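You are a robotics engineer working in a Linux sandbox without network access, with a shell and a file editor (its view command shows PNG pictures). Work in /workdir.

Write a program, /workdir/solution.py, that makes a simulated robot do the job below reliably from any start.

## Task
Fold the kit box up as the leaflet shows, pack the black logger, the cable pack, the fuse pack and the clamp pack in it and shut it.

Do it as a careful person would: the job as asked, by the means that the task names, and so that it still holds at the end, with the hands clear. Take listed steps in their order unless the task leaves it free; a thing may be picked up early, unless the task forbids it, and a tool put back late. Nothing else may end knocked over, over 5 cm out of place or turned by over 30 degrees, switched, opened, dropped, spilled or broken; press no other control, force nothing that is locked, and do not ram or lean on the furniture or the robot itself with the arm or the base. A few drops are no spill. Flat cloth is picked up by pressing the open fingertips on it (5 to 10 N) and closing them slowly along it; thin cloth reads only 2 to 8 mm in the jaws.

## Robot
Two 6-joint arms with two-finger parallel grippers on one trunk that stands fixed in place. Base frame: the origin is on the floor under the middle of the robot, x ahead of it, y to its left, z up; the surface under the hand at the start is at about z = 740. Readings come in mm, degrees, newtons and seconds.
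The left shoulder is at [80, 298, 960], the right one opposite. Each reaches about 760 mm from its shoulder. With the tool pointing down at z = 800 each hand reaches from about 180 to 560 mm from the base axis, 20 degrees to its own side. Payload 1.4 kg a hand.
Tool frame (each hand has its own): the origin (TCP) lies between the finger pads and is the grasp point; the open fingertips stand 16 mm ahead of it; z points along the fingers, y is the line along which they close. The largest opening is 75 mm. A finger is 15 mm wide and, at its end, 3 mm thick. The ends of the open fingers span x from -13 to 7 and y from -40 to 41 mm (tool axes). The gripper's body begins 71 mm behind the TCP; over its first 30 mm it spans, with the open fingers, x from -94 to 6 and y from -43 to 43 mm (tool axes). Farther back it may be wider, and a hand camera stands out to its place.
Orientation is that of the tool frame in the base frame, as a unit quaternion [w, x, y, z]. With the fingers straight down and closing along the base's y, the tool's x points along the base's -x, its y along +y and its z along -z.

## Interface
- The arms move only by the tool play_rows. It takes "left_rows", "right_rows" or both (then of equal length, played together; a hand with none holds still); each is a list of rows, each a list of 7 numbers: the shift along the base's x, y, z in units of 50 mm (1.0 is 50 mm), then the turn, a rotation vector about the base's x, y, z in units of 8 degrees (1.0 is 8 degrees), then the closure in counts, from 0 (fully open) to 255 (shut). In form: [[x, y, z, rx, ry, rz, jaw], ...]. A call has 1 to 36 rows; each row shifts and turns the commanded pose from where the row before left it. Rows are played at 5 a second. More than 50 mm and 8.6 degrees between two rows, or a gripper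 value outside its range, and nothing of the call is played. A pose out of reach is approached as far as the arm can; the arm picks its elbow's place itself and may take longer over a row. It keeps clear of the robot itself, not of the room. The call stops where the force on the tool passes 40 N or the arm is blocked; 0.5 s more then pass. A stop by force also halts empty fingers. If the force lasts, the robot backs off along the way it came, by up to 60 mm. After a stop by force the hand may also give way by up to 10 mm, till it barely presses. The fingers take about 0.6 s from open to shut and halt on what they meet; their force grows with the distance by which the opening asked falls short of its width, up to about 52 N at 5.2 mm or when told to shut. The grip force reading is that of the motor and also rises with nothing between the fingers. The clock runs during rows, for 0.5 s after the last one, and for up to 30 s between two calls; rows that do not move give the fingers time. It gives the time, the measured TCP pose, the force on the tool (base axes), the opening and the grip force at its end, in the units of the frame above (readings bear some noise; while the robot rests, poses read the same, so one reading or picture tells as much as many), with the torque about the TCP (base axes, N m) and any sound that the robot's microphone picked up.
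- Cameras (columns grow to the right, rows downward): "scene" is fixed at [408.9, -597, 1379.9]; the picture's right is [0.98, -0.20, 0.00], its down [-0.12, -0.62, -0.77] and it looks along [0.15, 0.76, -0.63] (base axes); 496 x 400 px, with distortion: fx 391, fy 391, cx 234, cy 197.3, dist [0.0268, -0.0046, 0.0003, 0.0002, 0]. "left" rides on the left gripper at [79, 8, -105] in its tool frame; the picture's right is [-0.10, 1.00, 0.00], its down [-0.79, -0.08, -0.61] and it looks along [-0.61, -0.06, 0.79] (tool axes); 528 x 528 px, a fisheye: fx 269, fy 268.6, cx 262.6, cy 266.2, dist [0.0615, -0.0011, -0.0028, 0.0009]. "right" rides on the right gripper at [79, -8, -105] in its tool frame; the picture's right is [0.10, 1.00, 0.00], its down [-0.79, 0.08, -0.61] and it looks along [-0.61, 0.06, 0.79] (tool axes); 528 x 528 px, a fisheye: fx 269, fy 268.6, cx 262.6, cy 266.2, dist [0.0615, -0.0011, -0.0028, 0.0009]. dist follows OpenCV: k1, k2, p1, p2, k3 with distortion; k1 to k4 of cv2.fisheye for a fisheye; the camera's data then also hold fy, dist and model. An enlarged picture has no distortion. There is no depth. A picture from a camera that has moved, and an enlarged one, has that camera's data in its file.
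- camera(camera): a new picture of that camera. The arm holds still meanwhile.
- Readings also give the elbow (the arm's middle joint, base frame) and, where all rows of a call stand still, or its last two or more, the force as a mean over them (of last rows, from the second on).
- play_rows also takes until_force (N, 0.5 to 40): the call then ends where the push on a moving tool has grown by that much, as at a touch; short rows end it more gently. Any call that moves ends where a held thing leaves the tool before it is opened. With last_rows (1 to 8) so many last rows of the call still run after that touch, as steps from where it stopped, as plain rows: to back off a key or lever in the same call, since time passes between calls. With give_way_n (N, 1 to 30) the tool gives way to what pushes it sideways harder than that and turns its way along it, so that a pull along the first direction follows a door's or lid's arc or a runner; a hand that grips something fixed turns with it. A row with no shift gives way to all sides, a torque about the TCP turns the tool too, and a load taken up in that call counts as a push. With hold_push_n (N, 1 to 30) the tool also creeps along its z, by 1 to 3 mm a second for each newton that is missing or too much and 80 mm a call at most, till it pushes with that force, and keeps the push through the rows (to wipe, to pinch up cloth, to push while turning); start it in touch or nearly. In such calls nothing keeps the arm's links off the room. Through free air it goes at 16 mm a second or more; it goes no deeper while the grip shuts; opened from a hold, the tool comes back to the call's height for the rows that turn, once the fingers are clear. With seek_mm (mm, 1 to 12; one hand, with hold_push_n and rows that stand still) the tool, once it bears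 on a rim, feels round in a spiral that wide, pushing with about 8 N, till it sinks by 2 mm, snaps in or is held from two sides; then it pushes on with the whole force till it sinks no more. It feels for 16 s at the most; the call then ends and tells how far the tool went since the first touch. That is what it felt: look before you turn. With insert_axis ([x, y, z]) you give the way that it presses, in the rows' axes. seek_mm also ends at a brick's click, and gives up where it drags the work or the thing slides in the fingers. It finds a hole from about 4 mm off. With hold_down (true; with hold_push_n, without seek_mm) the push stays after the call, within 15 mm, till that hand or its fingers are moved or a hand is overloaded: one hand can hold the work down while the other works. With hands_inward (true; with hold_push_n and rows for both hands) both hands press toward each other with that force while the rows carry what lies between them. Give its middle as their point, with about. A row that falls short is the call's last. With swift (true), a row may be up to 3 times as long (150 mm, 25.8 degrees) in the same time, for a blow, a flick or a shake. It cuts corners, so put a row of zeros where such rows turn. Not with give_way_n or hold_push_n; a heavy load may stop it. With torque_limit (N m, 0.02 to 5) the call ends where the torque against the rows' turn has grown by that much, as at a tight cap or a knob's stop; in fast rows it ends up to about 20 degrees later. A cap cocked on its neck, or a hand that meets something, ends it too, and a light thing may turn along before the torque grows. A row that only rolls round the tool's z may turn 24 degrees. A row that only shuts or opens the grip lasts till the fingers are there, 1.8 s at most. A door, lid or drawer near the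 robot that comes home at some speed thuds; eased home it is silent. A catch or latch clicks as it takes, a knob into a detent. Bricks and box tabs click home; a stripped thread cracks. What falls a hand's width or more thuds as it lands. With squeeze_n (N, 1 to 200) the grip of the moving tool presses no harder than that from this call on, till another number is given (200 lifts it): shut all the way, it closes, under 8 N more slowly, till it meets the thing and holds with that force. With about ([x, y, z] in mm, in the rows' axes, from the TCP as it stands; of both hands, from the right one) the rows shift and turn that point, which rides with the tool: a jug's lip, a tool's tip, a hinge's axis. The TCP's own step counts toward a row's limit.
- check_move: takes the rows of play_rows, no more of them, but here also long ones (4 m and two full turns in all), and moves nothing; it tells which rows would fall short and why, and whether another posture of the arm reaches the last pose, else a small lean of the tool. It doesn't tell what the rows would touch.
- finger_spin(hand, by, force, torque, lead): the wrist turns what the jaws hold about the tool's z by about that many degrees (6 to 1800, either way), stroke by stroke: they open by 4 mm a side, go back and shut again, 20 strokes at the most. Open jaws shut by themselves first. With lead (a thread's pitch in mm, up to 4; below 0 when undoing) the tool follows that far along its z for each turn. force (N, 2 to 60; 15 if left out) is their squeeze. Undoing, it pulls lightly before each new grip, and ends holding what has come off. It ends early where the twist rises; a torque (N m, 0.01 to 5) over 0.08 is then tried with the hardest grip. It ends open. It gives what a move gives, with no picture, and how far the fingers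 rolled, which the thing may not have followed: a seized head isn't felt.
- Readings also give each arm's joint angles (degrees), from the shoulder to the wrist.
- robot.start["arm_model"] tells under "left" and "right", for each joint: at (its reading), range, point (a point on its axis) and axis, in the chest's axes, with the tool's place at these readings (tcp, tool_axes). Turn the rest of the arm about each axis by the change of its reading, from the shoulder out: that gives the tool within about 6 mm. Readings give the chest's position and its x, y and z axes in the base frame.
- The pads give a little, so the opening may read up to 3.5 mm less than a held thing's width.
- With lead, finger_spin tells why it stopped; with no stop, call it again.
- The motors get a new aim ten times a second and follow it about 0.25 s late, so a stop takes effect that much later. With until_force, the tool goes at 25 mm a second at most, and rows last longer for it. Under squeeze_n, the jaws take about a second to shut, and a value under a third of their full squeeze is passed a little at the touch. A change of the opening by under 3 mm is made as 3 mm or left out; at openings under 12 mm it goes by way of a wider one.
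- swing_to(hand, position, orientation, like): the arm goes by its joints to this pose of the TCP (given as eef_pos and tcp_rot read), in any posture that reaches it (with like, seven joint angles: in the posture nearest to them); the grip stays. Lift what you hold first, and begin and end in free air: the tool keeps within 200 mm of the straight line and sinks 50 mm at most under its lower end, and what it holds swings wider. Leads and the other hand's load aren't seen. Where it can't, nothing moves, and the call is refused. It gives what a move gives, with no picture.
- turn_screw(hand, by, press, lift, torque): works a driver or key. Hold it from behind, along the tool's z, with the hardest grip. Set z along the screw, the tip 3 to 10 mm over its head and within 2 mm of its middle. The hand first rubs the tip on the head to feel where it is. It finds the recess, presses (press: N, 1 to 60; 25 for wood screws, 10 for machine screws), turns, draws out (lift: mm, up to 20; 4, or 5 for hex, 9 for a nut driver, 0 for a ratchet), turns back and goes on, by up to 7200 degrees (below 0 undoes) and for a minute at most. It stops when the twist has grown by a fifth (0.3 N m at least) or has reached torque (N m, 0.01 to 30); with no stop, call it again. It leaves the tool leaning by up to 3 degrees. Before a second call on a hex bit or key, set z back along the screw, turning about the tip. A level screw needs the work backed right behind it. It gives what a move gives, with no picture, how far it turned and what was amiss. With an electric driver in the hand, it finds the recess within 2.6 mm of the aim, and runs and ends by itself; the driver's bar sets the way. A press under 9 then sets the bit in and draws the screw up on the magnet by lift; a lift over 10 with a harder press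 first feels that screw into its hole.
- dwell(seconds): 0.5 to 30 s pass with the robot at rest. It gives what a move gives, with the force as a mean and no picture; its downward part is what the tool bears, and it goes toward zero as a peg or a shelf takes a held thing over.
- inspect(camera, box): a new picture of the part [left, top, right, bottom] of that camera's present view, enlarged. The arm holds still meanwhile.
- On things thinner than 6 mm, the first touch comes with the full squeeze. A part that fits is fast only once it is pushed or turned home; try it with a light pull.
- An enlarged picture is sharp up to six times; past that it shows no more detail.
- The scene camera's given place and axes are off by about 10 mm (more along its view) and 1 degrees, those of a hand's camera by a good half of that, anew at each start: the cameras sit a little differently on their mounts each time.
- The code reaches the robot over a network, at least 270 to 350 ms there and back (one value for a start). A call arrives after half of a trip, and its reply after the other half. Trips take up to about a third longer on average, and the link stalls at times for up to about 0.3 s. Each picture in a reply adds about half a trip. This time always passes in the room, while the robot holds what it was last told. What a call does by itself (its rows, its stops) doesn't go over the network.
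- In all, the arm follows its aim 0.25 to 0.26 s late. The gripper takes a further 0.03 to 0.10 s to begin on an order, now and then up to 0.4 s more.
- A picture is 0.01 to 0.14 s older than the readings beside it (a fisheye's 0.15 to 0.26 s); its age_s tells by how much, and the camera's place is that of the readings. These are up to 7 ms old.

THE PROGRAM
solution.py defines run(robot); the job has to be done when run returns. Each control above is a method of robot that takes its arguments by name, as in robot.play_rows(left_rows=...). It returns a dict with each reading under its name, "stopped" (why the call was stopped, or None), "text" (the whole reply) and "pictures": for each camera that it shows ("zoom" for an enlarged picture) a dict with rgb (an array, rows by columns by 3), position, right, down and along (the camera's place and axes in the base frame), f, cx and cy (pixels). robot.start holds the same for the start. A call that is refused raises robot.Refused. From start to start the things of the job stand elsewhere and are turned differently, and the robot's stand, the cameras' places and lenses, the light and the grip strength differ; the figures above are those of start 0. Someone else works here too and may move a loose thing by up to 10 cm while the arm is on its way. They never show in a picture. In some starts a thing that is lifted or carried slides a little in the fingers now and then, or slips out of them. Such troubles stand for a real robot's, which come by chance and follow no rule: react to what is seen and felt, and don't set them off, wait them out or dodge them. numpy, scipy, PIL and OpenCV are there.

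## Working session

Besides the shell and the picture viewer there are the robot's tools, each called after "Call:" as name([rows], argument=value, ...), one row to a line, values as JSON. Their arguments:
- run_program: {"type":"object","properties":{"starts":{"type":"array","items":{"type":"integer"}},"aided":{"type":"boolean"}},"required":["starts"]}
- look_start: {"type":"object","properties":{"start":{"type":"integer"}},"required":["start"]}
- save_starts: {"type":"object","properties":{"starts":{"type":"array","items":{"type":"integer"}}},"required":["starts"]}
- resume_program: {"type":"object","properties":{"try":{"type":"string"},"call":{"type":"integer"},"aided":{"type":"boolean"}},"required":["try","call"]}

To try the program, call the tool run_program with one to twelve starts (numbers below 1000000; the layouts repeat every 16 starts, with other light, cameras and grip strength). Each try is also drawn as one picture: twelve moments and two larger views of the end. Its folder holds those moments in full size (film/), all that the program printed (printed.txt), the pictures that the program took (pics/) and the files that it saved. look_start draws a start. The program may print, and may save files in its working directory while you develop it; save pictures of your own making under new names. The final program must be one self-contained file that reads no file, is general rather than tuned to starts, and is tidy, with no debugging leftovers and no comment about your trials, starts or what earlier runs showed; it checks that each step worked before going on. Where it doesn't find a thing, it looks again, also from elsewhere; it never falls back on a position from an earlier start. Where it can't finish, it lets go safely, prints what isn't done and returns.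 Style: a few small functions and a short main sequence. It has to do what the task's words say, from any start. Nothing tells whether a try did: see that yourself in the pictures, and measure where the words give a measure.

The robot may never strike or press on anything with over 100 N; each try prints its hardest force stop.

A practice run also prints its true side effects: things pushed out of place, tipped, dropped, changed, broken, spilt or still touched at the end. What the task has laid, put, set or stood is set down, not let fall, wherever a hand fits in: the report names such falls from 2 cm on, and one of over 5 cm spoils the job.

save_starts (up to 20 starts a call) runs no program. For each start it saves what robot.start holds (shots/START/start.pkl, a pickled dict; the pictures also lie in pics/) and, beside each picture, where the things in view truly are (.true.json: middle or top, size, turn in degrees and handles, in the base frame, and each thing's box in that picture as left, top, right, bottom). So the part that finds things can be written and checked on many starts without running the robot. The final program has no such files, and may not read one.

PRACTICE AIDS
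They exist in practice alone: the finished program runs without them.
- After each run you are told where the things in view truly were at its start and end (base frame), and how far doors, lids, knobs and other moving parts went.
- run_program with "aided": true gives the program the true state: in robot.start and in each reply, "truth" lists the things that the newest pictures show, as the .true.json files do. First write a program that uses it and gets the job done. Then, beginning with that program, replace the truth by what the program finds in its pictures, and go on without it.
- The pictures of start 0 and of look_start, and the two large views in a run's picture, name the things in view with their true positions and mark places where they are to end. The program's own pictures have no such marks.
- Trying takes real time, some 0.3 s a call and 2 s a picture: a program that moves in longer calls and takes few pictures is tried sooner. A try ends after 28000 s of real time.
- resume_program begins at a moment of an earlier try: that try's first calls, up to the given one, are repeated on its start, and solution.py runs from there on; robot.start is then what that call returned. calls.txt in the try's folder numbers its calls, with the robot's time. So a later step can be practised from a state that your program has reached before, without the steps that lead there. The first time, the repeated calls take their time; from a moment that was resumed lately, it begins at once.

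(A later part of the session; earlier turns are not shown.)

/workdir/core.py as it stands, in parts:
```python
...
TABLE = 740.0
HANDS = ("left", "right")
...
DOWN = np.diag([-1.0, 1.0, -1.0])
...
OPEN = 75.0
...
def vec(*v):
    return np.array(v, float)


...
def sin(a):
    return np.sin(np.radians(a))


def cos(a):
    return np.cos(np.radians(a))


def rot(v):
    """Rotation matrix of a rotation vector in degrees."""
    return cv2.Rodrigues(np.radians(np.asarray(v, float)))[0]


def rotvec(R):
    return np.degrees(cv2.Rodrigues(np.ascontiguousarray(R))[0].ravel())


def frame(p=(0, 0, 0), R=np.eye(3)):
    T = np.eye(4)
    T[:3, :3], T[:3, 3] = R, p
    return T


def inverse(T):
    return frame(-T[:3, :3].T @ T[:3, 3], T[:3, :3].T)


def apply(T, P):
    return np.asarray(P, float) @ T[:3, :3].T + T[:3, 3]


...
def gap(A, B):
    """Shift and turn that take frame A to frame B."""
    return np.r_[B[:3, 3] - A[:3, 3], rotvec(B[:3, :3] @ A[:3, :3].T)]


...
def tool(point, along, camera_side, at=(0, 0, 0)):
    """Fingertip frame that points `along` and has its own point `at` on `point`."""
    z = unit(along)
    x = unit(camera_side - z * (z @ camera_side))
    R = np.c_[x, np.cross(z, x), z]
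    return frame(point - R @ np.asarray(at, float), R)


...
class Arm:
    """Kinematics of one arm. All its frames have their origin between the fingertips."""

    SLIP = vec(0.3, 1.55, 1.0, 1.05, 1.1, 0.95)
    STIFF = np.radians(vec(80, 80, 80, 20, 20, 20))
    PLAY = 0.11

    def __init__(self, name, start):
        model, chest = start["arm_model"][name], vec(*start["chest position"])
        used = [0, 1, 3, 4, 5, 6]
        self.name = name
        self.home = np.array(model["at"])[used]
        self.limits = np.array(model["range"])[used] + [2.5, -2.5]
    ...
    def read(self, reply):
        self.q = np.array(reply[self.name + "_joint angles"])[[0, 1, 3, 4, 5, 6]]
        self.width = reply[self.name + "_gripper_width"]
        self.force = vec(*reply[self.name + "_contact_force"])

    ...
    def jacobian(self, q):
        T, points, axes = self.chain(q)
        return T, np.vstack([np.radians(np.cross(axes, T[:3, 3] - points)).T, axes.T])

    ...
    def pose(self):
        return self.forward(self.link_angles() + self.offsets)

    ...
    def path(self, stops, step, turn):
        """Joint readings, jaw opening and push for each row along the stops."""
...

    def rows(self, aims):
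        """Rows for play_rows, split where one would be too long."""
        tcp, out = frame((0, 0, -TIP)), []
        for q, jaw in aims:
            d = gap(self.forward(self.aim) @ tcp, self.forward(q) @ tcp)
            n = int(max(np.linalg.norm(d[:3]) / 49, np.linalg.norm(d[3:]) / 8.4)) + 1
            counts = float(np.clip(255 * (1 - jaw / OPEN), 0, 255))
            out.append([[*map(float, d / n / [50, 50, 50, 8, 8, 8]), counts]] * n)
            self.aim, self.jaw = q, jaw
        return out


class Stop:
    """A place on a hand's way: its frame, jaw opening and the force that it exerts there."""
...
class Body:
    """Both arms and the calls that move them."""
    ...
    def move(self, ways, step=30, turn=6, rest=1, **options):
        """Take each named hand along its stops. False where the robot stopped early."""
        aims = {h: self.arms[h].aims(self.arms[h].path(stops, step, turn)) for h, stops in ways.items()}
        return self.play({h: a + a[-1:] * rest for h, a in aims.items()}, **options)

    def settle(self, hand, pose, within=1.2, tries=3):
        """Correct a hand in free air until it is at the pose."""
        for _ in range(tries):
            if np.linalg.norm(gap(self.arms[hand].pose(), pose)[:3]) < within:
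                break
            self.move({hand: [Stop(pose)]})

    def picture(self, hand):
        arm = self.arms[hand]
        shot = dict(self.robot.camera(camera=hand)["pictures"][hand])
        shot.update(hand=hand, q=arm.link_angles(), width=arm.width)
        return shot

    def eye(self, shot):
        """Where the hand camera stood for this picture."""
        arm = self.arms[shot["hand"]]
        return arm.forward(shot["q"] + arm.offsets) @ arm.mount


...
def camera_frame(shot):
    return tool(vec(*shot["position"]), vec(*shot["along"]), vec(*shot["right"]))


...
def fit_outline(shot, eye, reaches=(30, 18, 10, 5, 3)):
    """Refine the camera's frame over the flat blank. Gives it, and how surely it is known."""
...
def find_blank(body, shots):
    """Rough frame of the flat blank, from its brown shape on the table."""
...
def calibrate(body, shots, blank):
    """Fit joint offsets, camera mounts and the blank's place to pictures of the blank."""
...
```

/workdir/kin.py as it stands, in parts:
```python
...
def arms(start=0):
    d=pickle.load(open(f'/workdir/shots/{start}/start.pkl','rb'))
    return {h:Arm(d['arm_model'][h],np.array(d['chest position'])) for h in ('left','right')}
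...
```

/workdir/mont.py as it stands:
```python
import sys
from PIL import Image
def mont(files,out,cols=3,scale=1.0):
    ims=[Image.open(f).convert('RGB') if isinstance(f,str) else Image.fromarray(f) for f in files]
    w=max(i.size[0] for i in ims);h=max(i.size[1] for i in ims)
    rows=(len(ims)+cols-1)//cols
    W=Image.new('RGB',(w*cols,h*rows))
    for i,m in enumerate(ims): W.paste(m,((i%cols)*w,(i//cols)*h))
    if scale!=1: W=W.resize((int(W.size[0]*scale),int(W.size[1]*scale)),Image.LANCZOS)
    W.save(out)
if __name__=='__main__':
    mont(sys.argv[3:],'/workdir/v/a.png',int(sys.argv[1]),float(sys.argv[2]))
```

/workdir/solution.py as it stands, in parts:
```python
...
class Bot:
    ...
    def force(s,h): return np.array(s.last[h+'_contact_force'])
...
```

```bash
cd /workdir; cat >> core.py <<'EOF'


def side_of(hand):
    return 1 if hand == "left" else -1


def parked(hand):
    return tool(vec(290, 270 * side_of(hand), 950), -Z, -X)


def survey(body):
    """Look at the flat blank from several sides and calibrate both arms on it."""
    shots = [dict(body.robot.start["pictures"][h], hand=h, q=body.arms[h].q) for h in HANDS]
    blank = find_blank(body, shots)[0]
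    views = [(330, 130, 130, 0, 0, 75), (400, 20, 110, 25, 15, 20), (480, 100, 130, 30, -20, -50),
             (460, 200, 100, 5, 20, 40), (330, 210, 150, -10, -20, -70), (360, 60, 90, 15, -25, -20)]
    body.move({h: [Stop(parked(h), OPEN)] for h in HANDS})
    for hand in HANDS:
        s = side_of(hand)
        for x, y, height, forward, sideways, roll in views:
            place = vec(x, y * s, TABLE + height)
            d = place - body.arms[hand].points[0]
            R = rot(Z * np.degrees(np.arctan2(d[1], d[0]))) @ rot((sideways * s, -forward, 0)) @ rot(Z * roll * s) @ DOWN
            body.move({hand: [Stop(frame(place, R), free=True)]}, step=45, turn=8, rest=2)
            shots.append(body.picture(hand))
        body.move({hand: [Stop(parked(hand), free=True)]}, step=45, turn=8)
    for shot in shots:
        shot["seen"], shot["count"], shot["spread"] = fit_outline(shot, inverse(blank) @ body.eye(shot))
    blank, left_over = calibrate(body, shots, blank)
    print([s["count"] for s in shots], left_over[28:36], left_over[36:].reshape(-1, 6).std(0), [a.offsets for a in body.arms.values()])
    return blank
EOF
cat > dbg.py <<'EOF'

import pickle, base64, zlib, traceback
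np.set_printoptions(precision=1, suppress=True, linewidth=220)
class Spy:
    def __init__(s, robot, n=0):
        s.robot=robot; s.start=robot.start; s.Refused=robot.Refused; s.n=n; s.truth={}; s.log=[]; s.note(robot.start)
    def note(s,r):
        for t in r.get('truth',[]) or []: s.truth[t['name'].replace('kit box ','')]=t
    def __getattr__(s,k):
        f=getattr(s.robot,k)
        def g(**kw):
            s.n+=1; r=f(**kw); s.note(r)
            snd=[l for l in r['text'].split('\n') if 'sound' in l or 'hear' in l or 'click' in l]
            if snd: print('SOUND',s.n,snd,[k for k in r if 'sound' in k])
            return r
        return g
def checkpoint(name, body, state):
    spy=body.robot; body.robot=None; rep=body.reply; body.reply=None
    pickle.dump((spy.n,dump(body),dump(state)),open(f'ck_{name}.pkl','wb')); body.robot=spy; body.reply=rep
    print('CHECKPOINT',name,spy.n)
def dump(o):
    if isinstance(o,dict): return {k:dump(v) for k,v in o.items()}
    if type(o).__name__ in ('Body','Arm','Box'): return ('OBJ',type(o).__name__,dump(o.__dict__))
    return o
def undump(o):
    if isinstance(o,dict): return {k:undump(v) for k,v in o.items()}
    if isinstance(o,tuple) and len(o)==3 and isinstance(o[0],str) and o[0]=='OBJ':
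        c=globals()[o[1]]; x=c.__new__(c); x.__dict__.update(undump(o[2])); return x
    return o
def restore(robot):
    n,b,s=pickle.loads(zlib.decompress(base64.b64decode(STATE)))
    body=undump(b); body.robot=Spy(robot,n); body.reply=robot.start
    return body,undump(s)
def peek(body,P,tag='',half=62):
    """scene zoom + true angles"""
    spy=body.robot
    sc=SCENE; d=np.array(P)-sc['position']; z=d@sc['along']; u=[sc['cx']+sc['f']*(d@sc['right'])/z,sc['cy']+sc['f']*(d@sc['down'])/z]
    h=half*sc['f']/z/0.4; u=[np.clip(u[0],h,495-h),np.clip(u[1],h*.8,399-h*.8)]
    spy.inspect(camera='scene',box=[int(u[0]-h),int(u[1]-h*.8),int(u[0]+h),int(u[1]+h*.8)])
    angs(body,tag)
def angs(body,tag=''):
    T=body.robot.truth; k=T.get('kit box')
    print(f'[{body.robot.n}]',tag,k and (k['centre'],k['yaw'],k['tilt']),{n:t['now'] for n,t in T.items() if 'now' in t and abs(t['now'])>0.5})
def say(body,h,B,tag='',at=(0,0,0)):
    a=body.arms[h]; T=inverse(B)@a.pose()
    print(tag,h,'tip',apply(T,at),'z',np.round(T[:3,2],2).tolist(),'lag',a.aim-a.q,'F',a.force@B[:3,:3],'w',a.width)
EOF
cat > mk.py <<'EOF'
import sys,base64,zlib,pickle,re,os
parts=os.environ.get('PARTS','core.py dbg.py').split()
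s=''.join(open(p).read() for p in parts)+open(sys.argv[1]).read()
st=int(sys.argv[2]); sc=pickle.load(open(f'shots/{st%16}/start.pkl','rb'))['pictures']['scene']
s+='\nSCENE={'+','.join(f'"{k}":np.array({sc[k].tolist() if hasattr(sc[k],"tolist") else sc[k]})' for k in ('position','right','down','along','f','cx','cy'))+'}\n'
if len(sys.argv)>3:
    raw=open(sys.argv[3],'rb').read(); s+='STATE="'+base64.b64encode(zlib.compress(raw)).decode()+'"\n'
    print('resume',os.path.dirname(sys.argv[3]),'call',pickle.loads(raw)[0])
else: s+='STATE=None\n'
open('solution.py','w').write(s)
EOF
cat > e4.py <<'EOF'
def run(robot):
    body=Body(Spy(robot)); B=survey(body); print(B[:3,3],rotvec(B[:3,:3]))
    checkpoint('cal',body,B)
    L,R=body.arms['left'],body.arms['right']
    # accuracy of free moves
    rng=np.random.default_rng(0)
    T0=B@tool(vec(-60,40,60),-Z,Y)
    for d in [0,30,30,10,10,4,4,2,2]:
        T=frame(rng.normal(0,1,3)*d/1.7)@T0
        body.move({'left':[Stop(T)]}); print(d,gap(T,L.pose()),L.aim-L.q,L.way)
    T=B@tool(vec(-30,40,3),-Z,Y)
    body.move({'left':[Stop(frame(Z*10)@T,0)]}); body.settle('left',frame(Z*10)@T)
    for h in (6,3,1,0,-1,-2):
        body.move({'left':[Stop(frame(Z*h)@T)]},rest=3); say(body,'left',B,h)
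    for f in ([0,0,-3],[0,0,-6],[0,0,-12],[0,0,-20],[6,0,-20],[0,6,-20],[0,-6,-20],[-6,0,-20]):
        body.move({'left':[Stop(T,push=B[:3,:3]@f)]},rest=3); say(body,'left',B,f); print('   tq/lag',np.degrees(L.jacobian(L.q)[1][:3].T@-L.force)/1000)
EOF
python3 mk.py e4.py 13
```

```text
(no output)
```

Call:
run_program(starts=[13], aided=true)

```text
start 13: the program ran to its end; ended at 103 s after 54 calls; force stops 0; side effects: kit box is still touched; picture: runs/007_start13/film.png
truly, at the start (base frame, mm): kit box middle [443.0, 120.0, 741.0], turned -173.0 degrees; black logger middle [343.0, -296.0, 749.0], turned 59.0 degrees; kit box inside top [443.0, 119.0, 743.0], turned -173.0 degrees; cable pack middle [537.0, -328.0, 749.0], turned 2.0 degrees; fuse pack middle [352.0, 429.0, 748.0], turned 20.0 degrees; clamp pack middle [482.0, 400.0, 749.0], turned -171.0 degrees; kit box right front ear middle [315.0, 218.0, 741.0], turned to -0.0 degrees (shut 90.0, open 0.0); kit box right side middle [328.0, 107.0, 741.0], turned to 0.0 degrees (shut 90.0, open 0.0); kit box right back ear middle [341.0, -3.0, 741.0], turned to 0.0 degrees (shut 90.0, open 0.0); kit box right lid wing middle [364.0, -111.0, 741.0], turned to 0.0 degrees (shut 90.0, open 0.0); kit box front wall middle [430.0, 231.0, 741.0], turned to -0.0 degrees (shut 90.0, open 0.0); kit box wall top middle [427.0, 258.0, 741.0], turned to -0.0 degrees (shut 90.0, open 0.0); kit box inner wall middle [423.0, 286.0, 741.0], turned to -0.0 degrees (shut 90.0, open 0.0); kit box back wall middle [456.0, 10.0, 741.0], turned to -0.0 degrees (shut 90.0, open 0.0); kit box lid middle [468.0, -96.0, 741.0], turned to 0.0 degrees (shut 90.0, open 0.0); kit box lid flap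 middle [480.0, -196.0, 741.0], turned to 0.0 degrees (shut 90.0, open 0.0)
truly, at the end (base frame, mm): kit box middle [443.0, 120.0, 741.0], turned -173.0 degrees; black logger middle [343.0, -296.0, 749.0], turned 59.0 degrees; kit box inside top [443.0, 119.0, 743.0], turned -173.0 degrees; cable pack middle [537.0, -328.0, 749.0], turned 2.0 degrees; fuse pack middle [352.0, 429.0, 748.0], turned 20.0 degrees; clamp pack middle [482.0, 400.0, 749.0], turned -171.0 degrees; kit box front wall middle [430.0, 231.0, 741.0], turned to 0.0 degrees (shut 90.0, open 0.0); kit box right side middle [328.0, 107.0, 741.0], turned to 0.0 degrees (shut 90.0, open 0.0); kit box wall top middle [427.0, 258.0, 742.0], turned to -0.0 degrees (shut 90.0, open 0.0); kit box right front ear middle [315.0, 218.0, 741.0], turned to 0.0 degrees (shut 90.0, open 0.0); kit box inner wall middle [423.0, 286.0, 742.0], turned to -0.0 degrees (shut 90.0, open 0.0); kit box left side middle [558.0, 134.0, 741.0], turned to 0.0 degrees (shut 90.0, open 0.0); kit box back wall middle [456.0, 10.0, 741.0], turned to 0.0 degrees (shut 90.0, open 0.0); kit box right back ear middle [341.0, -3.0, 741.0], turned to 0.0 degrees (shut 90.0, open 0.0); kit box left back ear middle [571.0, 24.0, 741.0], turned to 0.0 degrees (shut 90.0, open 0.0); kit box lid middle [468.0, -96.0, 742.0], turned to -0.0 degrees (shut 90.0, open 0.0)
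truly, parts that move: kit box right front ear turns from 90 (shut) to 0 (open) degrees: -0 at the start, -0 to -0 on the way, 0 at the end; kit box right side turns from 90 (shut) to 0 (open) degrees: 0 at the start, 0 to 0 on the way, 0 at the end; kit box right back ear turns from 90 (shut) to 0 (open) degrees: 0 at the start, 0 to 0 on the way, 0 at the end; kit box right lid wing turns from 90 (shut) to 0 (open) degrees: 0 at the start, 0 to 0 on the way, 0 at the end; kit box front wall turns from 90 (shut) to 0 (open) degrees: -0 at the start, -0 to -0 on the way, 0 at the end; kit box wall top turns from 90 (shut) to 0 (open) degrees: -0 at the start, -0 to -0 on the way, -0 at the end; kit box inner wall turns from 90 (shut) to 0 (open) degrees: -0 at the start, -0 to -0 on the way, -0 at the end; kit box back wall turns from 90 (shut) to 0 (open) degrees: -0 at the start, -0 to -0 on the way, 0 at the end
8  1.   0.6 -0.9  0.8] [ 1. -1.  1.  1. -1.  1.]
10 [-0.4  1.9 -1.   0.3  0.5  0.3] [ 0.4 -1.9  1.3 -1.5  1.   0.5] [ 1. -1.  1. -1.  1.  0.]
4 [ 1.8 -2.3  1.  -0.2 -0.1 -0.4] [-0.3  1.3 -0.4  0.8 -0.9 -0.6] [-1.  1. -1.  1. -1. -1.]
4 [ 0.9 -1.6  0.7  0.   0.  -0.2] [-0.3 -1.7  1.4 -1.3  1.  -0.8] [-1. -1.  1. -1.  1. -1.]
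2 [-0.5  0.1 -0.9  0.1  0.3  0. ] [ 0.2  1.2 -0.7  0.7 -0.9  0.8] [ 1.  1. -1.  1. -1.  1.]
2 [-1.9  2.5 -2.   0.5  0.6 -0.2] [-0.1 -1.8  0.8 -1.3  0.9 -0.5] [-1. -1.  1. -1.  1. -1.]
6 left tip [-31.5  40.6   8.5] z [-0.0, 0.0, -1.0] lag [-0.1  1.5  0.7 -1.  -0.4 -0.1] F [ 0.2 -0.6  1.2] w 0.0
3 left tip [-30.6  39.9   5.3] z [-0.0, 0.0, -1.0] lag [-0.1  1.3 -0.8 -1.1 -0.2 -0. ] F [-3.1  1.9  1.1] w 0.0
1 left tip [-30.3  40.1   4.4] z [-0.0, 0.0, -1.0] lag [-0.1  0.9  0.9 -1.1 -0.1  0. ] F [ 0.1 -1.   3.6] w 0.0
0 left tip [-29.9  39.9   4.5] z [0.0, -0.0, -1.0] lag [-0.   1.7  0.6 -1.1 -0.1  0. ] F [-0.6 -0.8  4.9] w 0.0
-1 left tip [-30.1  40.    4.4] z [0.0, 0.0, -1.0] lag [-0.   1.8  0.4 -1.3 -0.1  0.1] F [-2.   0.4  5.3] w 0.0
-2 left tip [-29.6  39.6   4.7] z [0.0, -0.0, -1.0] lag [-0.   1.9  0.4 -1.5 -0.1 -0. ] F [-2.   1.1  5.5] w 0.0
[0, 0, -3] left tip [-29.8  39.6   4.2] z [-0.0, -0.0, -1.0] lag [-0.   2.3  0.8 -0.5 -0.4  0. ] F [-0.1 -0.1  6.6] w 0.0
   tq/lag [-0.   2.4  1.2 -0.1 -0.2 -0. ]
[0, 0, -6] left tip [-30.5  39.2   4. ] z [-0.0, 0.0, -1.0] lag [-0.1  3.   1.4 -1.4 -0.9 -0. ] F [ 0.5 -0.1 10.1] w 0.0
   tq/lag [ 0.1  3.7  2.  -0.1 -0.3  0. ]
[0, 0, -12] left tip [-31.   39.1   3.3] z [-0.0, -0.0, -1.0] lag [-0.3  4.5  2.4 -1.3 -1.5  0. ] F [-0.6 -2.1 15.1] w 0.0
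   tq/lag [-0.8  5.6  3.  -0.1 -0.  -0. ]
[0, 0, -20] left tip [-31.3  39.1   2.1] z [-0.0, 0.0, -1.0] lag [-0.3  6.4  3.5 -1.8 -0.4  0. ] F [-1.6 -2.7 22.2] w 0.0
   tq/lag [-1.2  8.   4.1 -0.4 -0.  -0.1]
[6, 0, -20] left tip [-29.5  39.8   3.4] z [0.0, 0.0, -1.0] lag [-1.   2.7  1.9 -5.6  0.3 -1.3] F [-4.8 -0.8 14.8] w 0.0
   tq/lag [-1.2  4.5  1.2 -1.2  0.2 -0.2]
[0, 6, -20] left tip [-34.2  42.2   0.5] z [-0.01, 0.01, -1.0] lag [-1.7  6.8  4.1  2.2 -0.1 -0.5] F [ 0.5 -6.3 24.2] w 0.0
   tq/lag [-1.9  9.4  5.8  0.5  0.2  0. ]
[0, -6, -20] left tip [-30.9  36.8   4. ] z [0.0, -0.0, -1.0] lag [ 1.2  3.1  0.6 -4.6 -5.   0.8] F [ 0.   5.5 11.9] w 0.0
   tq/lag [ 1.8  3.6  0.8 -1.  -1.2 -0. ]
[-6, 0, -20] left tip [-36.   39.8   0.6] z [-0.01, 0.01, -1.0] lag [-0.1  7.1  4.6  3.2 -2.3 -0.2] F [ 3.5 -3.9 23.3] w 0.0
   tq/lag [-0.6  9.3  6.1  0.8 -0.4  0.1]
```

```bash
cd /workdir; d=$(ls -d runs/* | tail -1); echo $d; cat $d/printed.txt | head -22
```

```text
runs/007_start13
[201, 197, 141, 163, 151, 94, 162, 116, 122, 169, 184, 76, 173, 144] [ 1.  -0.1 -0.9  0.2  0.6  0.2 -0.7 -0.1] [1.  0.9 0.6 0.8 0.9 1.3] [array([ 0.1, -0.1,  0.2,  1.3,  2.8,  1.5]), array([ 0.4,  0.2, -0.5,  0.3, -0.2, -3.1])]
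[439.4 124.8 739.5] [0.  0.  7.4]
CHECKPOINT cal 27
0 [-1.5  2.6 -2.8  0.2  0.4  0.7] [ 0.5  1.2 -1.2 -0.8 -1.  -1.2] [ 1.  1. -1. -1. -1. -1.]
30 [ 0.2  1.6 -1.3 -0.   0.   0.4] [ 0.5  1.4 -1.1  1.2 -0.6  0.8] [ 1.  1. -1.  1.  0.  1.]
30 [-0.2  1.5  1.   0.2 -0.   0.1] [-0.1  1.7 -1.  -1.  -0.4 -0.8] [-1.  1. -1. -1.  0. -1.]
10 [-1.1  1.4 -1.4  0.2  0.5  0.2] [ 0.3 -1.8  1.   0.6 -0.9  0.8] [ 1. -1.  1.  1. -1.  1.]
10 [-0.4  1.9 -1.   0.3  0.5  0.3] [ 0.4 -1.9  1.3 -1.5  1.   0.5] [ 1. -1.  1. -1.  1.  0.]
4 [ 1.8 -2.3  1.  -0.2 -0.1 -0.4] [-0.3  1.3 -0.4  0.8 -0.9 -0.6] [-1.  1. -1.  1. -1. -1.]
4 [ 0.9 -1.6  0.7  0.   0.  -0.2] [-0.3 -1.7  1.4 -1.3  1.  -0.8] [-1. -1.  1. -1.  1. -1.]
2 [-0.5  0.1 -0.9  0.1  0.3  0. ] [ 0.2  1.2 -0.7  0.7 -0.9  0.8] [ 1.  1. -1.  1. -1.  1.]
2 [-1.9  2.5 -2.   0.5  0.6 -0.2] [-0.1 -1.8  0.8 -1.3  0.9 -0.5] [-1. -1.  1. -1.  1. -1.]
6 left tip [-31.5  40.6   8.5] z [-0.0, 0.0, -1.0] lag [-0.1  1.5  0.7 -1.  -0.4 -0.1] F [ 0.2 -0.6  1.2] w 0.0
3 left tip [-30.6  39.9   5.3] z [-0.0, 0.0, -1.0] lag [-0.1  1.3 -0.8 -1.1 -0.2 -0. ] F [-3.1  1.9  1.1] w 0.0
1 left tip [-30.3  40.1   4.4] z [-0.0, 0.0, -1.0] lag [-0.1  0.9  0.9 -1.1 -0.1  0. ] F [ 0.1 -1.   3.6] w 0.0
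0 left tip [-29.9  39.9   4.5] z [0.0, -0.0, -1.0] lag [-0.   1.7  0.6 -1.1 -0.1  0. ] F [-0.6 -0.8  4.9] w 0.0
-1 left tip [-30.1  40.    4.4] z [0.0, 0.0, -1.0] lag [-0.   1.8  0.4 -1.3 -0.1  0.1] F [-2.   0.4  5.3] w 0.0
-2 left tip [-29.6  39.6   4.7] z [0.0, -0.0, -1.0] lag [-0.   1.9  0.4 -1.5 -0.1 -0. ] F [-2.   1.1  5.5] w 0.0
[0, 0, -3] left tip [-29.8  39.6   4.2] z [-0.0, -0.0, -1.0] lag [-0.   2.3  0.8 -0.5 -0.4  0. ] F [-0.1 -0.1  6.6] w 0.0
   tq/lag [-0.   2.4  1.2 -0.1 -0.2 -0. ]
[0, 0, -6] left tip [-30.5  39.2   4. ] z [-0.0, 0.0, -1.0] lag [-0.1  3.   1.4 -1.4 -0.9 -0. ] F [ 0.5 -0.1 10.1] w 0.0
   tq/lag [ 0.1  3.7  2.  -0.1 -0.3  0. ]
```

```bash
cd /workdir; python3 - <<'EOF'
s=open('core.py').read()
s=s.replace("vec(80, 80, 80, 20, 20, 20)","vec(88, 88, 88, 16, 16, 16)")
s=s.replace('''    def rows(self, aims):''','''    def learn(self):
        """Adapt the friction figures to where the joints came to rest in free air."""
        miss = np.clip(self.aim - self.q - self.bias - self.way * self.slip, -0.6, 0.6) * abs(self.way)
        self.bias = self.bias + 0.2 * miss
        self.slip = np.maximum(self.slip + 0.2 * miss * self.way, 0.3 * self.SLIP)

    def rows(self, aims):''')
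s=s.replace('''        for _ in range(tries):
            if np.linalg''','''        for _ in range(tries):
            self.arms[hand].learn()
            if np.linalg''')
s=s.replace('''            shots.append(body.picture(hand))
''','''            body.arms[hand].learn()
            shots.append(body.picture(hand))
''')
open('core.py','w').write(s)
EOF
cat > e5.py <<'EOF'
def run(robot):
    body,B=restore(robot); L,R=body.arms['left'],body.arms['right']; M=B[:3,:3]
    H=B@tool(vec(20,-60,3),vec(.1,.45,-1),-Y)
    body.move({'right':[Stop(frame(Z*60)@H,OPEN,free=True),Stop(frame(Z*8)@H)]})
    body.move({'right':[Stop(H),Stop(H,push=(0,0,-16))]},step=4,rest=2); say(body,'right',B,'hold')
    for lean,F in ((25,6),(45,6),(0,6)):
        at=(0,-37.5,0); z=vec(sin(lean),0,-cos(lean))
        if lean==0: at=(0,-37.5,0); z=vec(sin(6),0,-cos(6))
        P=lambda x,h: B@tool(vec(x,20,h),z,Y,at)
        print('y axis',(inverse(B)@P(0,0))[:3,1])
        if (inverse(B)@P(0,0))[0,1]<0: at=(0,37.5,0)
        body.move({'left':[Stop(P(-150,50),OPEN,free=True),Stop(P(-147,12))]}); body.settle('left',P(-147,12)); say(body,'left',B,'hover',at)
        body.move({'left':[Stop(P(-147,1.5)),Stop(P(-147,1.5),push=(0,0,-1))]},step=4); say(body,'left',B,'down',at)
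        body.move({'left':[Stop(P(-141,1.5),push=(0,0,-.5))]+[Stop(P(-141,1.5),push=M@vec(F*t,0,-.5)) for t in (.3,.6,1)]},step=3); say(body,'left',B,'in',at)
        s=body.picture('left'); body.robot.inspect(camera='left',box=[120,170,300,350]); angs(body)
        for h in (4,8,14,22):
            body.move({'left':[Stop(P(-141+h*h/100,h),push=M@vec(F,0,1))]},step=2); say(body,'left',B,h,at)
            body.robot.inspect(camera='left',box=[120,170,300,350]); angs(body)
        if body.robot.truth['right side']['now']>5: break
        body.move({'left':[Stop(P(-150,50))]})
    checkpoint('lift',body,B)
EOF
python3 mk.py e5.py 13 runs/007_start13/ck_cal.pkl
```

```text
resume runs/007_start13 call 27
```

Call:
resume_program(try="007_start13", call=27, aided=true)

```text
start 13: the program ran to its end; ended at 155 s after 53 calls; force stops 0; side effects: kit box is still touched; picture: runs/008_start13/film.png
truly, at the start (base frame, mm): kit box middle [443.0, 120.0, 741.0], turned -173.0 degrees; black logger middle [343.0, -296.0, 749.0], turned 59.0 degrees; kit box inside top [443.0, 119.0, 743.0], turned -173.0 degrees; cable pack middle [537.0, -328.0, 749.0], turned 2.0 degrees; fuse pack middle [352.0, 429.0, 748.0], turned 20.0 degrees; clamp pack middle [482.0, 400.0, 749.0], turned -171.0 degrees; kit box right front ear middle [315.0, 218.0, 741.0], turned to -0.0 degrees (shut 90.0, open 0.0); kit box right side middle [328.0, 107.0, 741.0], turned to 0.0 degrees (shut 90.0, open 0.0); kit box right back ear middle [341.0, -3.0, 741.0], turned to 0.0 degrees (shut 90.0, open 0.0); kit box right lid wing middle [364.0, -111.0, 741.0], turned to 0.0 degrees (shut 90.0, open 0.0); kit box front wall middle [430.0, 231.0, 741.0],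 turned to -0.0 degrees (shut 90.0, open 0.0); kit box wall top middle [427.0, 258.0, 741.0], turned to -0.0 degrees (shut 90.0, open 0.0); kit box inner wall middle [423.0, 286.0, 741.0], turned to -0.0 degrees (shut 90.0, open 0.0); kit box back wall middle [456.0, 10.0, 741.0], turned to -0.0 degrees (shut 90.0, open 0.0); kit box lid middle [468.0, -96.0, 741.0], turned to 0.0 degrees (shut 90.0, open 0.0); kit box lid flap middle [480.0, -196.0, 741.0], turned to 0.0 degrees (shut 90.0, open 0.0)
truly, at the end (base frame, mm): kit box middle [443.0, 120.0, 741.0], turned -173.0 degrees; black logger middle [343.0, -296.0, 749.0], turned 59.0 degrees; kit box inside top [443.0, 119.0, 743.0], turned -173.0 degrees; cable pack middle [537.0, -328.0, 749.0], turned 2.0 degrees; fuse pack middle [352.0, 429.0, 748.0], turned 20.0 degrees; clamp pack middle [482.0, 400.0, 749.0], turned -171.0 degrees; kit box back wall middle [456.0, 10.0, 741.0], turned to 0.2 degrees (shut 90.0, open 0.0); kit box right side middle [328.0, 107.0, 742.0], turned to 0.1 degrees (shut 90.0, open 0.0); kit box left back ear middle [571.0, 24.0, 742.0], turned to 0.1 degrees (shut 90.0, open 0.0); kit box right front ear middle [315.0, 219.0, 742.0], turned to -0.0 degrees (shut 90.0, open 0.0); kit box left side middle [559.0, 134.0, 742.0], turned to 0.1 degrees (shut 90.0, open 0.0); kit box right back ear middle [341.0, -3.0, 742.0], turned to 0.1 degrees (shut 90.0, open 0.0); kit box lid middle [468.0, -95.0, 742.0], turned to -0.1 degrees (shut 90.0, open 0.0); kit box left lid wing middle [574.0, -86.0, 742.0], turned to -0.0 degrees (shut 90.0, open 0.0); kit box front wall middle [430.0, 231.0, 742.0], turned to -0.0 degrees (shut 90.0, open 0.0); kit box right lid wing middle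 [363.0, -111.0, 742.0], turned to 0.0 degrees (shut 90.0, open 0.0)
truly, parts that move: kit box right front ear turns from 90 (shut) to 0 (open) degrees: -0 at the start, -0 to -0 on the way, -0 at the end; kit box right side turns from 90 (shut) to 0 (open) degrees: 0 at the start, 0 to 0.2 on the way, 0.1 at the end; kit box right back ear turns from 90 (shut) to 0 (open) degrees: 0 at the start, 0 to 0.1 on the way, 0.1 at the end; kit box right lid wing turns from 90 (shut) to 0 (open) degrees: 0 at the start, 0 to 0 on the way, 0 at the end; kit box front wall turns from 90 (shut) to 0 (open) degrees: -0 at the start, -0 to -0 on the way, -0 at the end; kit box wall top turns from 90 (shut) to 0 (open) degrees: -0 at the start, -0 to -0 on the way, -0 at the end; kit box inner wall turns from 90 (shut) to 0 (open) degrees: -0 at the start, -0 to -0 on the way, -0 at the end; kit box back wall turns from 90 (shut) to 0 (open) degrees: -0 at the start, -0 to 0.2 on the way, 0.2 at the end
3   19.6] z [0.48, -0.01, -0.87] lag [-0.4 -1.7 -0.7  0.5  1.6  0.7] F [ 0.9 -0.  -3.2] w 75.0
[43]  ([443.0, 120.0, 741.0], -173.0, 0) {}
22 left tip [-118.8   11.    29.3] z [0.49, -0.02, -0.87] lag [-0.6 -1.8 -1.1  0.9 -0.5 -0.8] F [-0.5 -1.2 -2. ] w 75.0
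[45]  ([443.0, 120.0, 741.0], -173.0, 0) {}
y axis [0.7 0.  0.7]
hover left tip [-149.    22.    10.4] z [0.7, 0.0, -0.71] lag [-0.1 -1.1 -1.3  1.1  1.3 -0.5] F [-0.6 -0.2 -2.1] w 75.0
down left tip [-148.7   21.7    5.6] z [0.71, 0.0, -0.71] lag [-0.2  1.4 -0.2 -1.  -0.3  0.2] F [-2.7  0.3  6.7] w 74.8
in left tip [-140.8   19.8    6.8] z [0.71, -0.0, -0.7] lag [-1.1  0.4 -1.3 -3.6  2.7 -0.9] F [-3.9  0.6  1.7] w 75.0
[54]  ([443.0, 120.0, 741.0], -173.0, 0) {}
4 left tip [-140.9   19.4    6.5] z [0.71, -0.0, -0.7] lag [-1.2  1.2 -1.6 -3.2  1.3  0.1] F [-7.6  2.6  4.1] w 75.0
[56]  ([443.0, 120.0, 741.0], -173.0, 0) {}
8 left tip [-133.7   13.1   14.3] z [0.72, -0.01, -0.69] lag [-0.5 -1.3 -1.  -0.3  1.3 -1.2] F [-0.1  0.3 -1.3] w 75.0
[58]  ([443.0, 120.0, 741.0], -173.0, 0) {}
14 left tip [-133.4   15.2   19.1] z [0.72, -0.01, -0.69] lag [-0.4 -1.3  0.1  0.4  1.2 -0.9] F [ 0.  -1.3 -2. ] w 75.0
[60]  ([443.0, 120.0, 741.0], -173.0, 0) {}
22 left tip [-128.4   12.7   28.2] z [0.73, -0.02, -0.69] lag [-0.5 -1.4 -1.   0.7  1.  -0.9] F [-0.6 -0.6 -2.8] w 75.0
[62]  ([443.0, 120.0, 741.0], -173.0, 0) {}
y axis [1.  0.  0.1]
hover left tip [-153.6   17.4   59.3] z [0.17, 0.02, -0.98] lag [-4.3 10.4  0.8 -9.7 -5.1 -3.2] F [ 0.  -1.3  1.6] w 75.0
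down left tip [-146.6   14.1   56.2] z [0.2, 0.02, -0.98] lag [-4.2 10.3  0.9 -9.4 -5.2 -2.7] F [0.2 0.2 1. ] w 75.0
in left tip [-142.4   16.8   56.9] z [0.21, 0.02, -0.98] lag [ -5.1   8.9  -1.6 -13.5  -1.2  -3.9] F [-1.1 -0.6  1.7] w 75.0
[71]  ([443.0, 120.0, 741.0], -173.0, 0) {}
4 left tip [-151.3   22.8   50.6] z [0.17, 0.04, -0.98] lag [ -5.2  10.2  -2.9 -13.3  -2.5  -3.8] F [-0.7  0.3  0.4] w 75.0
[73]  ([443.0, 120.0, 741.0], -173.0, 0) {}
8 left tip [-154.2   25.7   52.2] z [0.16, 0.04, -0.99] lag [ -5.4  10.1  -3.4 -13.1  -2.5  -3.7] F [-1.4  2.1  0.5] w 75.0
[75]  ([443.0, 120.0, 741.0], -173.0, 0) {}
14 left tip [-153.8   28.6   58.4] z [0.16, 0.05, -0.99] lag [ -5.2  10.1  -3.5 -13.5  -2.5  -4. ] F [-1.7  1.6  0.6] w 75.0
[77]  ([443.0, 120.0, 741.0], -173.0, 0) {}
22 left tip [-151.    28.4   65.9] z [0.16, 0.05, -0.99] lag [ -5.2   9.8  -3.3 -13.5  -2.6  -3.8] F [-2.8  1.7  0.2] w 75.0
[79]  ([443.0, 120.0, 741.0], -173.0, 0) {}
CHECKPOINT lift 80
```

```bash
cd /workdir; d=$(ls -d runs/* | tail -1); echo $d; cat $d/printed.txt | head -14; python3 mont.py 4 0.8 $(ls $d/pics/*.png | tail -n 18 | head -12)
```

```text
runs/008_start13
hold right tip [ 11.1 -62.8   8.1] z [0.06, 0.39, -0.92] lag [-0.3  7.7  4.   1.3  1.9 -0.1] F [-0.  -1.8 21.2] w 74.8
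y axis [0.9 0.  0.4]
hover left tip [-146.4   21.3   11.3] z [0.42, 0.0, -0.91] lag [ 0.8 -1.2  0.9 -0.5  1.5  0.7] F [ 2.2 -2.6 -1.2] w 75.0
down left tip [-146.2   20.8    4.5] z [0.42, 0.0, -0.91] lag [ 0.5  0.8  0.5 -0.7 -0.2  0.3] F [-1.4  1.2  3.8] w 74.9
in left tip [-140.4   21.4    5. ] z [0.43, 0.0, -0.9] lag [-0.9 -0.3 -1.6 -4.5  3.1 -1.3] F [-6.   1.  -0.8] w 75.0
[37]  ([443.0, 120.0, 741.0], -173.0, 0) {}
4 left tip [-140.    19.4    5.9] z [0.43, -0.0, -0.9] lag [-0.9  0.9 -1.8 -2.   1.6  0.1] F [-5.2  1.4 -0.1] w 75.0
[39]  ([443.0, 120.0, 741.0], -173.0, 0) {}
8 left tip [-129.2   13.1   14.9] z [0.45, -0.03, -0.89] lag [-0.3 -1.3 -1.1 -0.6  1.6 -0.4] F [-0.4 -0.1 -2.4] w 75.0
[41]  ([443.0, 120.0, 741.0], -173.0, 0) {}
14 left tip [-121.    12.3   19.6] z [0.48, -0.01, -0.87] lag [-0.4 -1.7 -0.7  0.5  1.6  0.7] F [ 0.9 -0.  -3.2] w 75.0
[43]  ([443.0, 120.0, 741.0], -173.0, 0) {}
22 left tip [-118.8   11.    29.3] z [0.49, -0.02, -0.87] lag [-0.6 -1.8 -1.1  0.9 -0.5 -0.8] F [-0.5 -1.2 -2. ] w 75.0
[45]  ([443.0, 120.0, 741.0], -173.0, 0) {}
```

View /workdir/v/a.png

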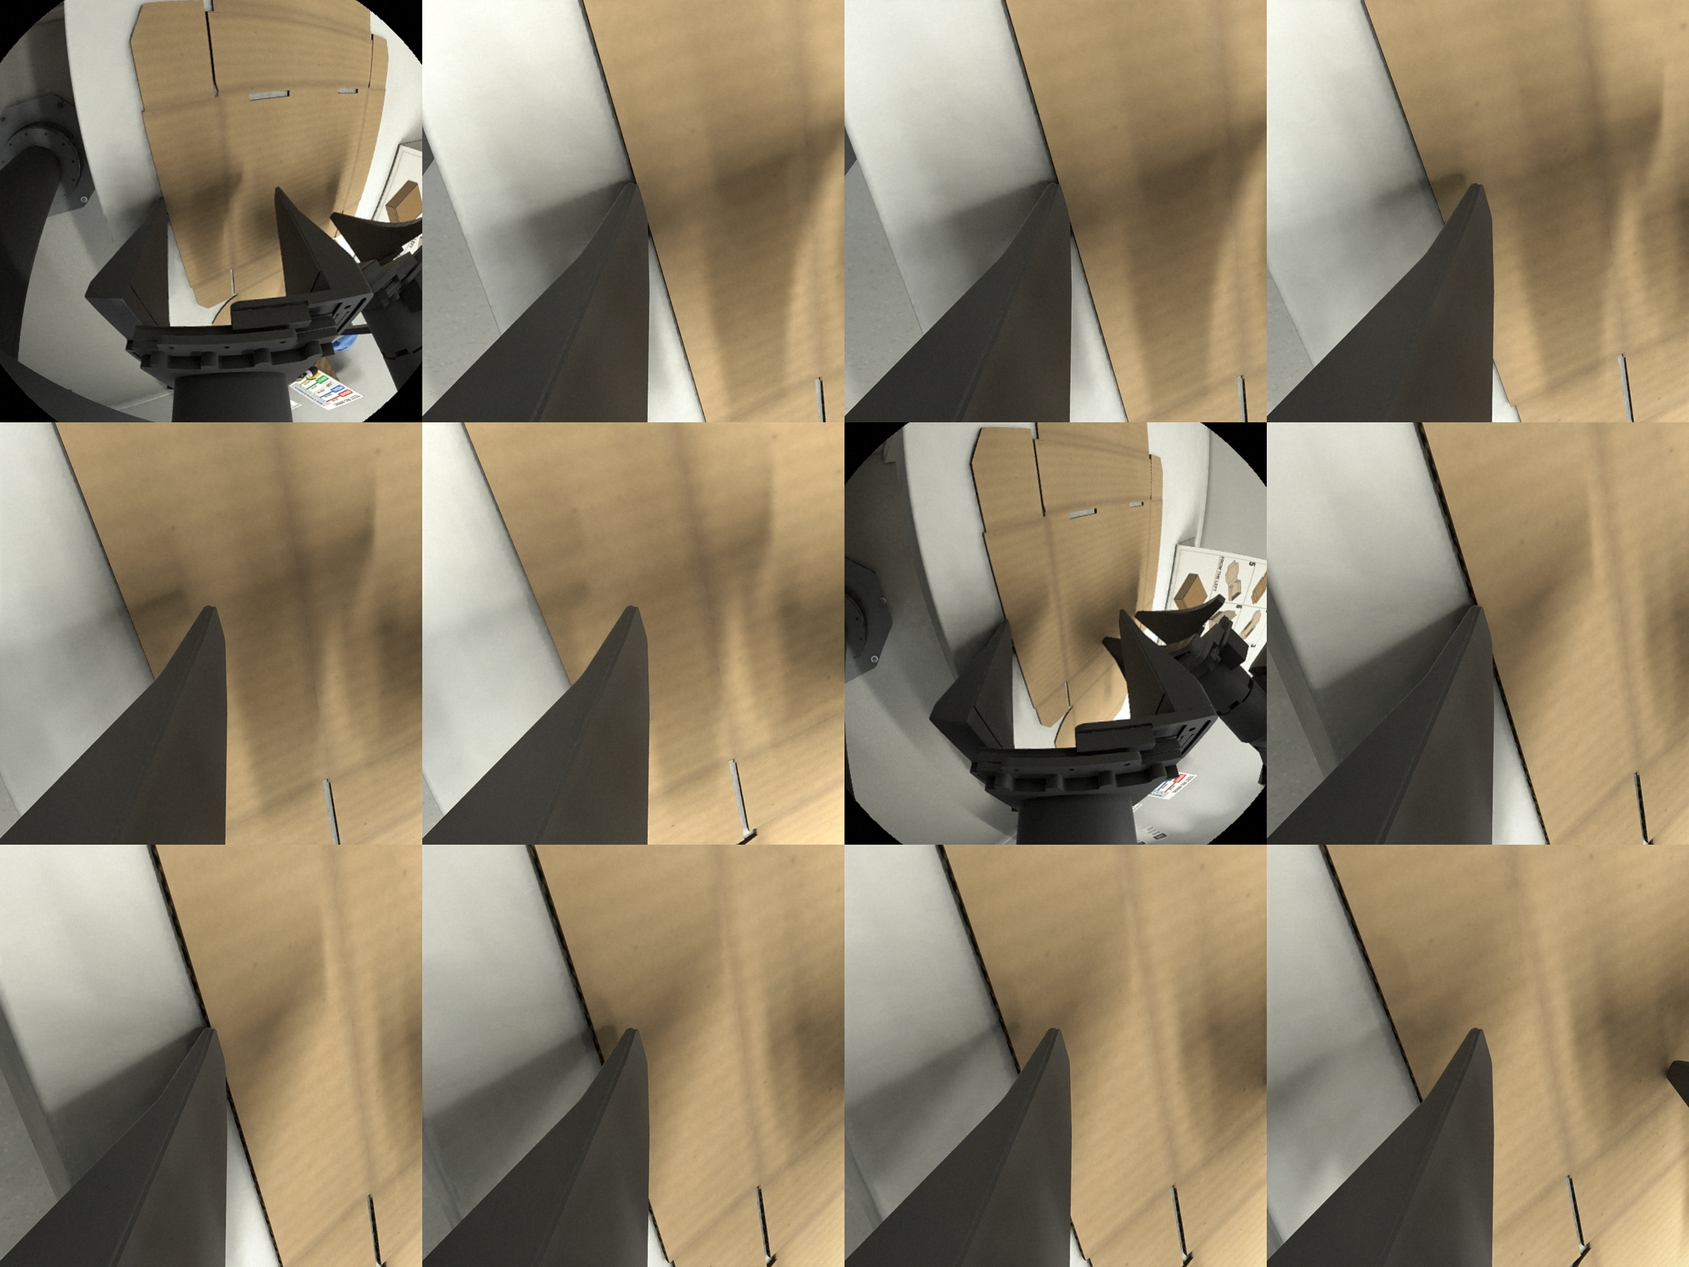

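```bash
cd /workdir; cat > off.py <<'EOF'
import sys,glob,json
from PIL import Image
import os
exec(''.join(open(p).read() for p in os.environ.get('PARTS','core.py dbg.py').split()))
def load_ck(p):
    n,b,s=pickle.load(open(p,'rb')); return undump(b),undump(s)
def load_pic(p):
    s=json.load(open(p[:-4]+'.json')); s['rgb']=np.array(Image.open(p).convert('RGB')); return s
EOF
cat > a8.py <<'EOF'
exec(open('off.py').read())
np.set_printoptions(precision=2)
body,B=load_ck('runs/007_start13/ck_cal.pkl'); a=body.arms['left']
for p in sorted(glob.glob('runs/008_start13/pics/*_left.png'))[-3:]:
    s=load_pic(p); eye,n,cov=fit_outline(s,inverse(B)@camera_frame(s)); T=eye@inverse(a.mount)
    print(p,n,np.sqrt(np.diag(cov)),apply(T,[[6,-37.5,0],[-6,-37.5,0],[6,-40.5,0],[-6,-40.5,0]]))
EOF
python3 a8.py; ls runs/008_start13/pics | wc -l; tail -22 runs/008_start13/calls.txt | head -8
```

```text
runs/008_start13/pics/049_left.png 94 [0.2  0.35 0.22 0.06 0.05 0.03] [[-140.55   27.14    4.57]
 [-140.62   15.14    4.43]
 [-143.26   27.17    3.28]
 [-143.33   15.17    3.14]]
runs/008_start13/pics/070_left.png 124 [0.14 0.24 0.11 0.04 0.03 0.02] [[-140.42   26.01    5.39]
 [-140.51   14.01    5.24]
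 [-142.52   26.05    3.24]
 [-142.6    14.05    3.09]]
runs/008_start13/pics/090_left.png 116 [0.26 0.38 0.13 0.06 0.05 0.03] [[-142.4    22.04   56.65]
 [-142.66   10.05   56.28]
 [-145.33   22.12   56.03]
 [-145.59   10.13   55.66]]
36
59 106.7 s play_rows
60 107.0 s inspect
61 108.8 s play_rows
62 109.1 s inspect
63 110.7 s play_rows
64 113.1 s play_rows
65 114.2 s play_rows
66 115.6 s play_rows
```

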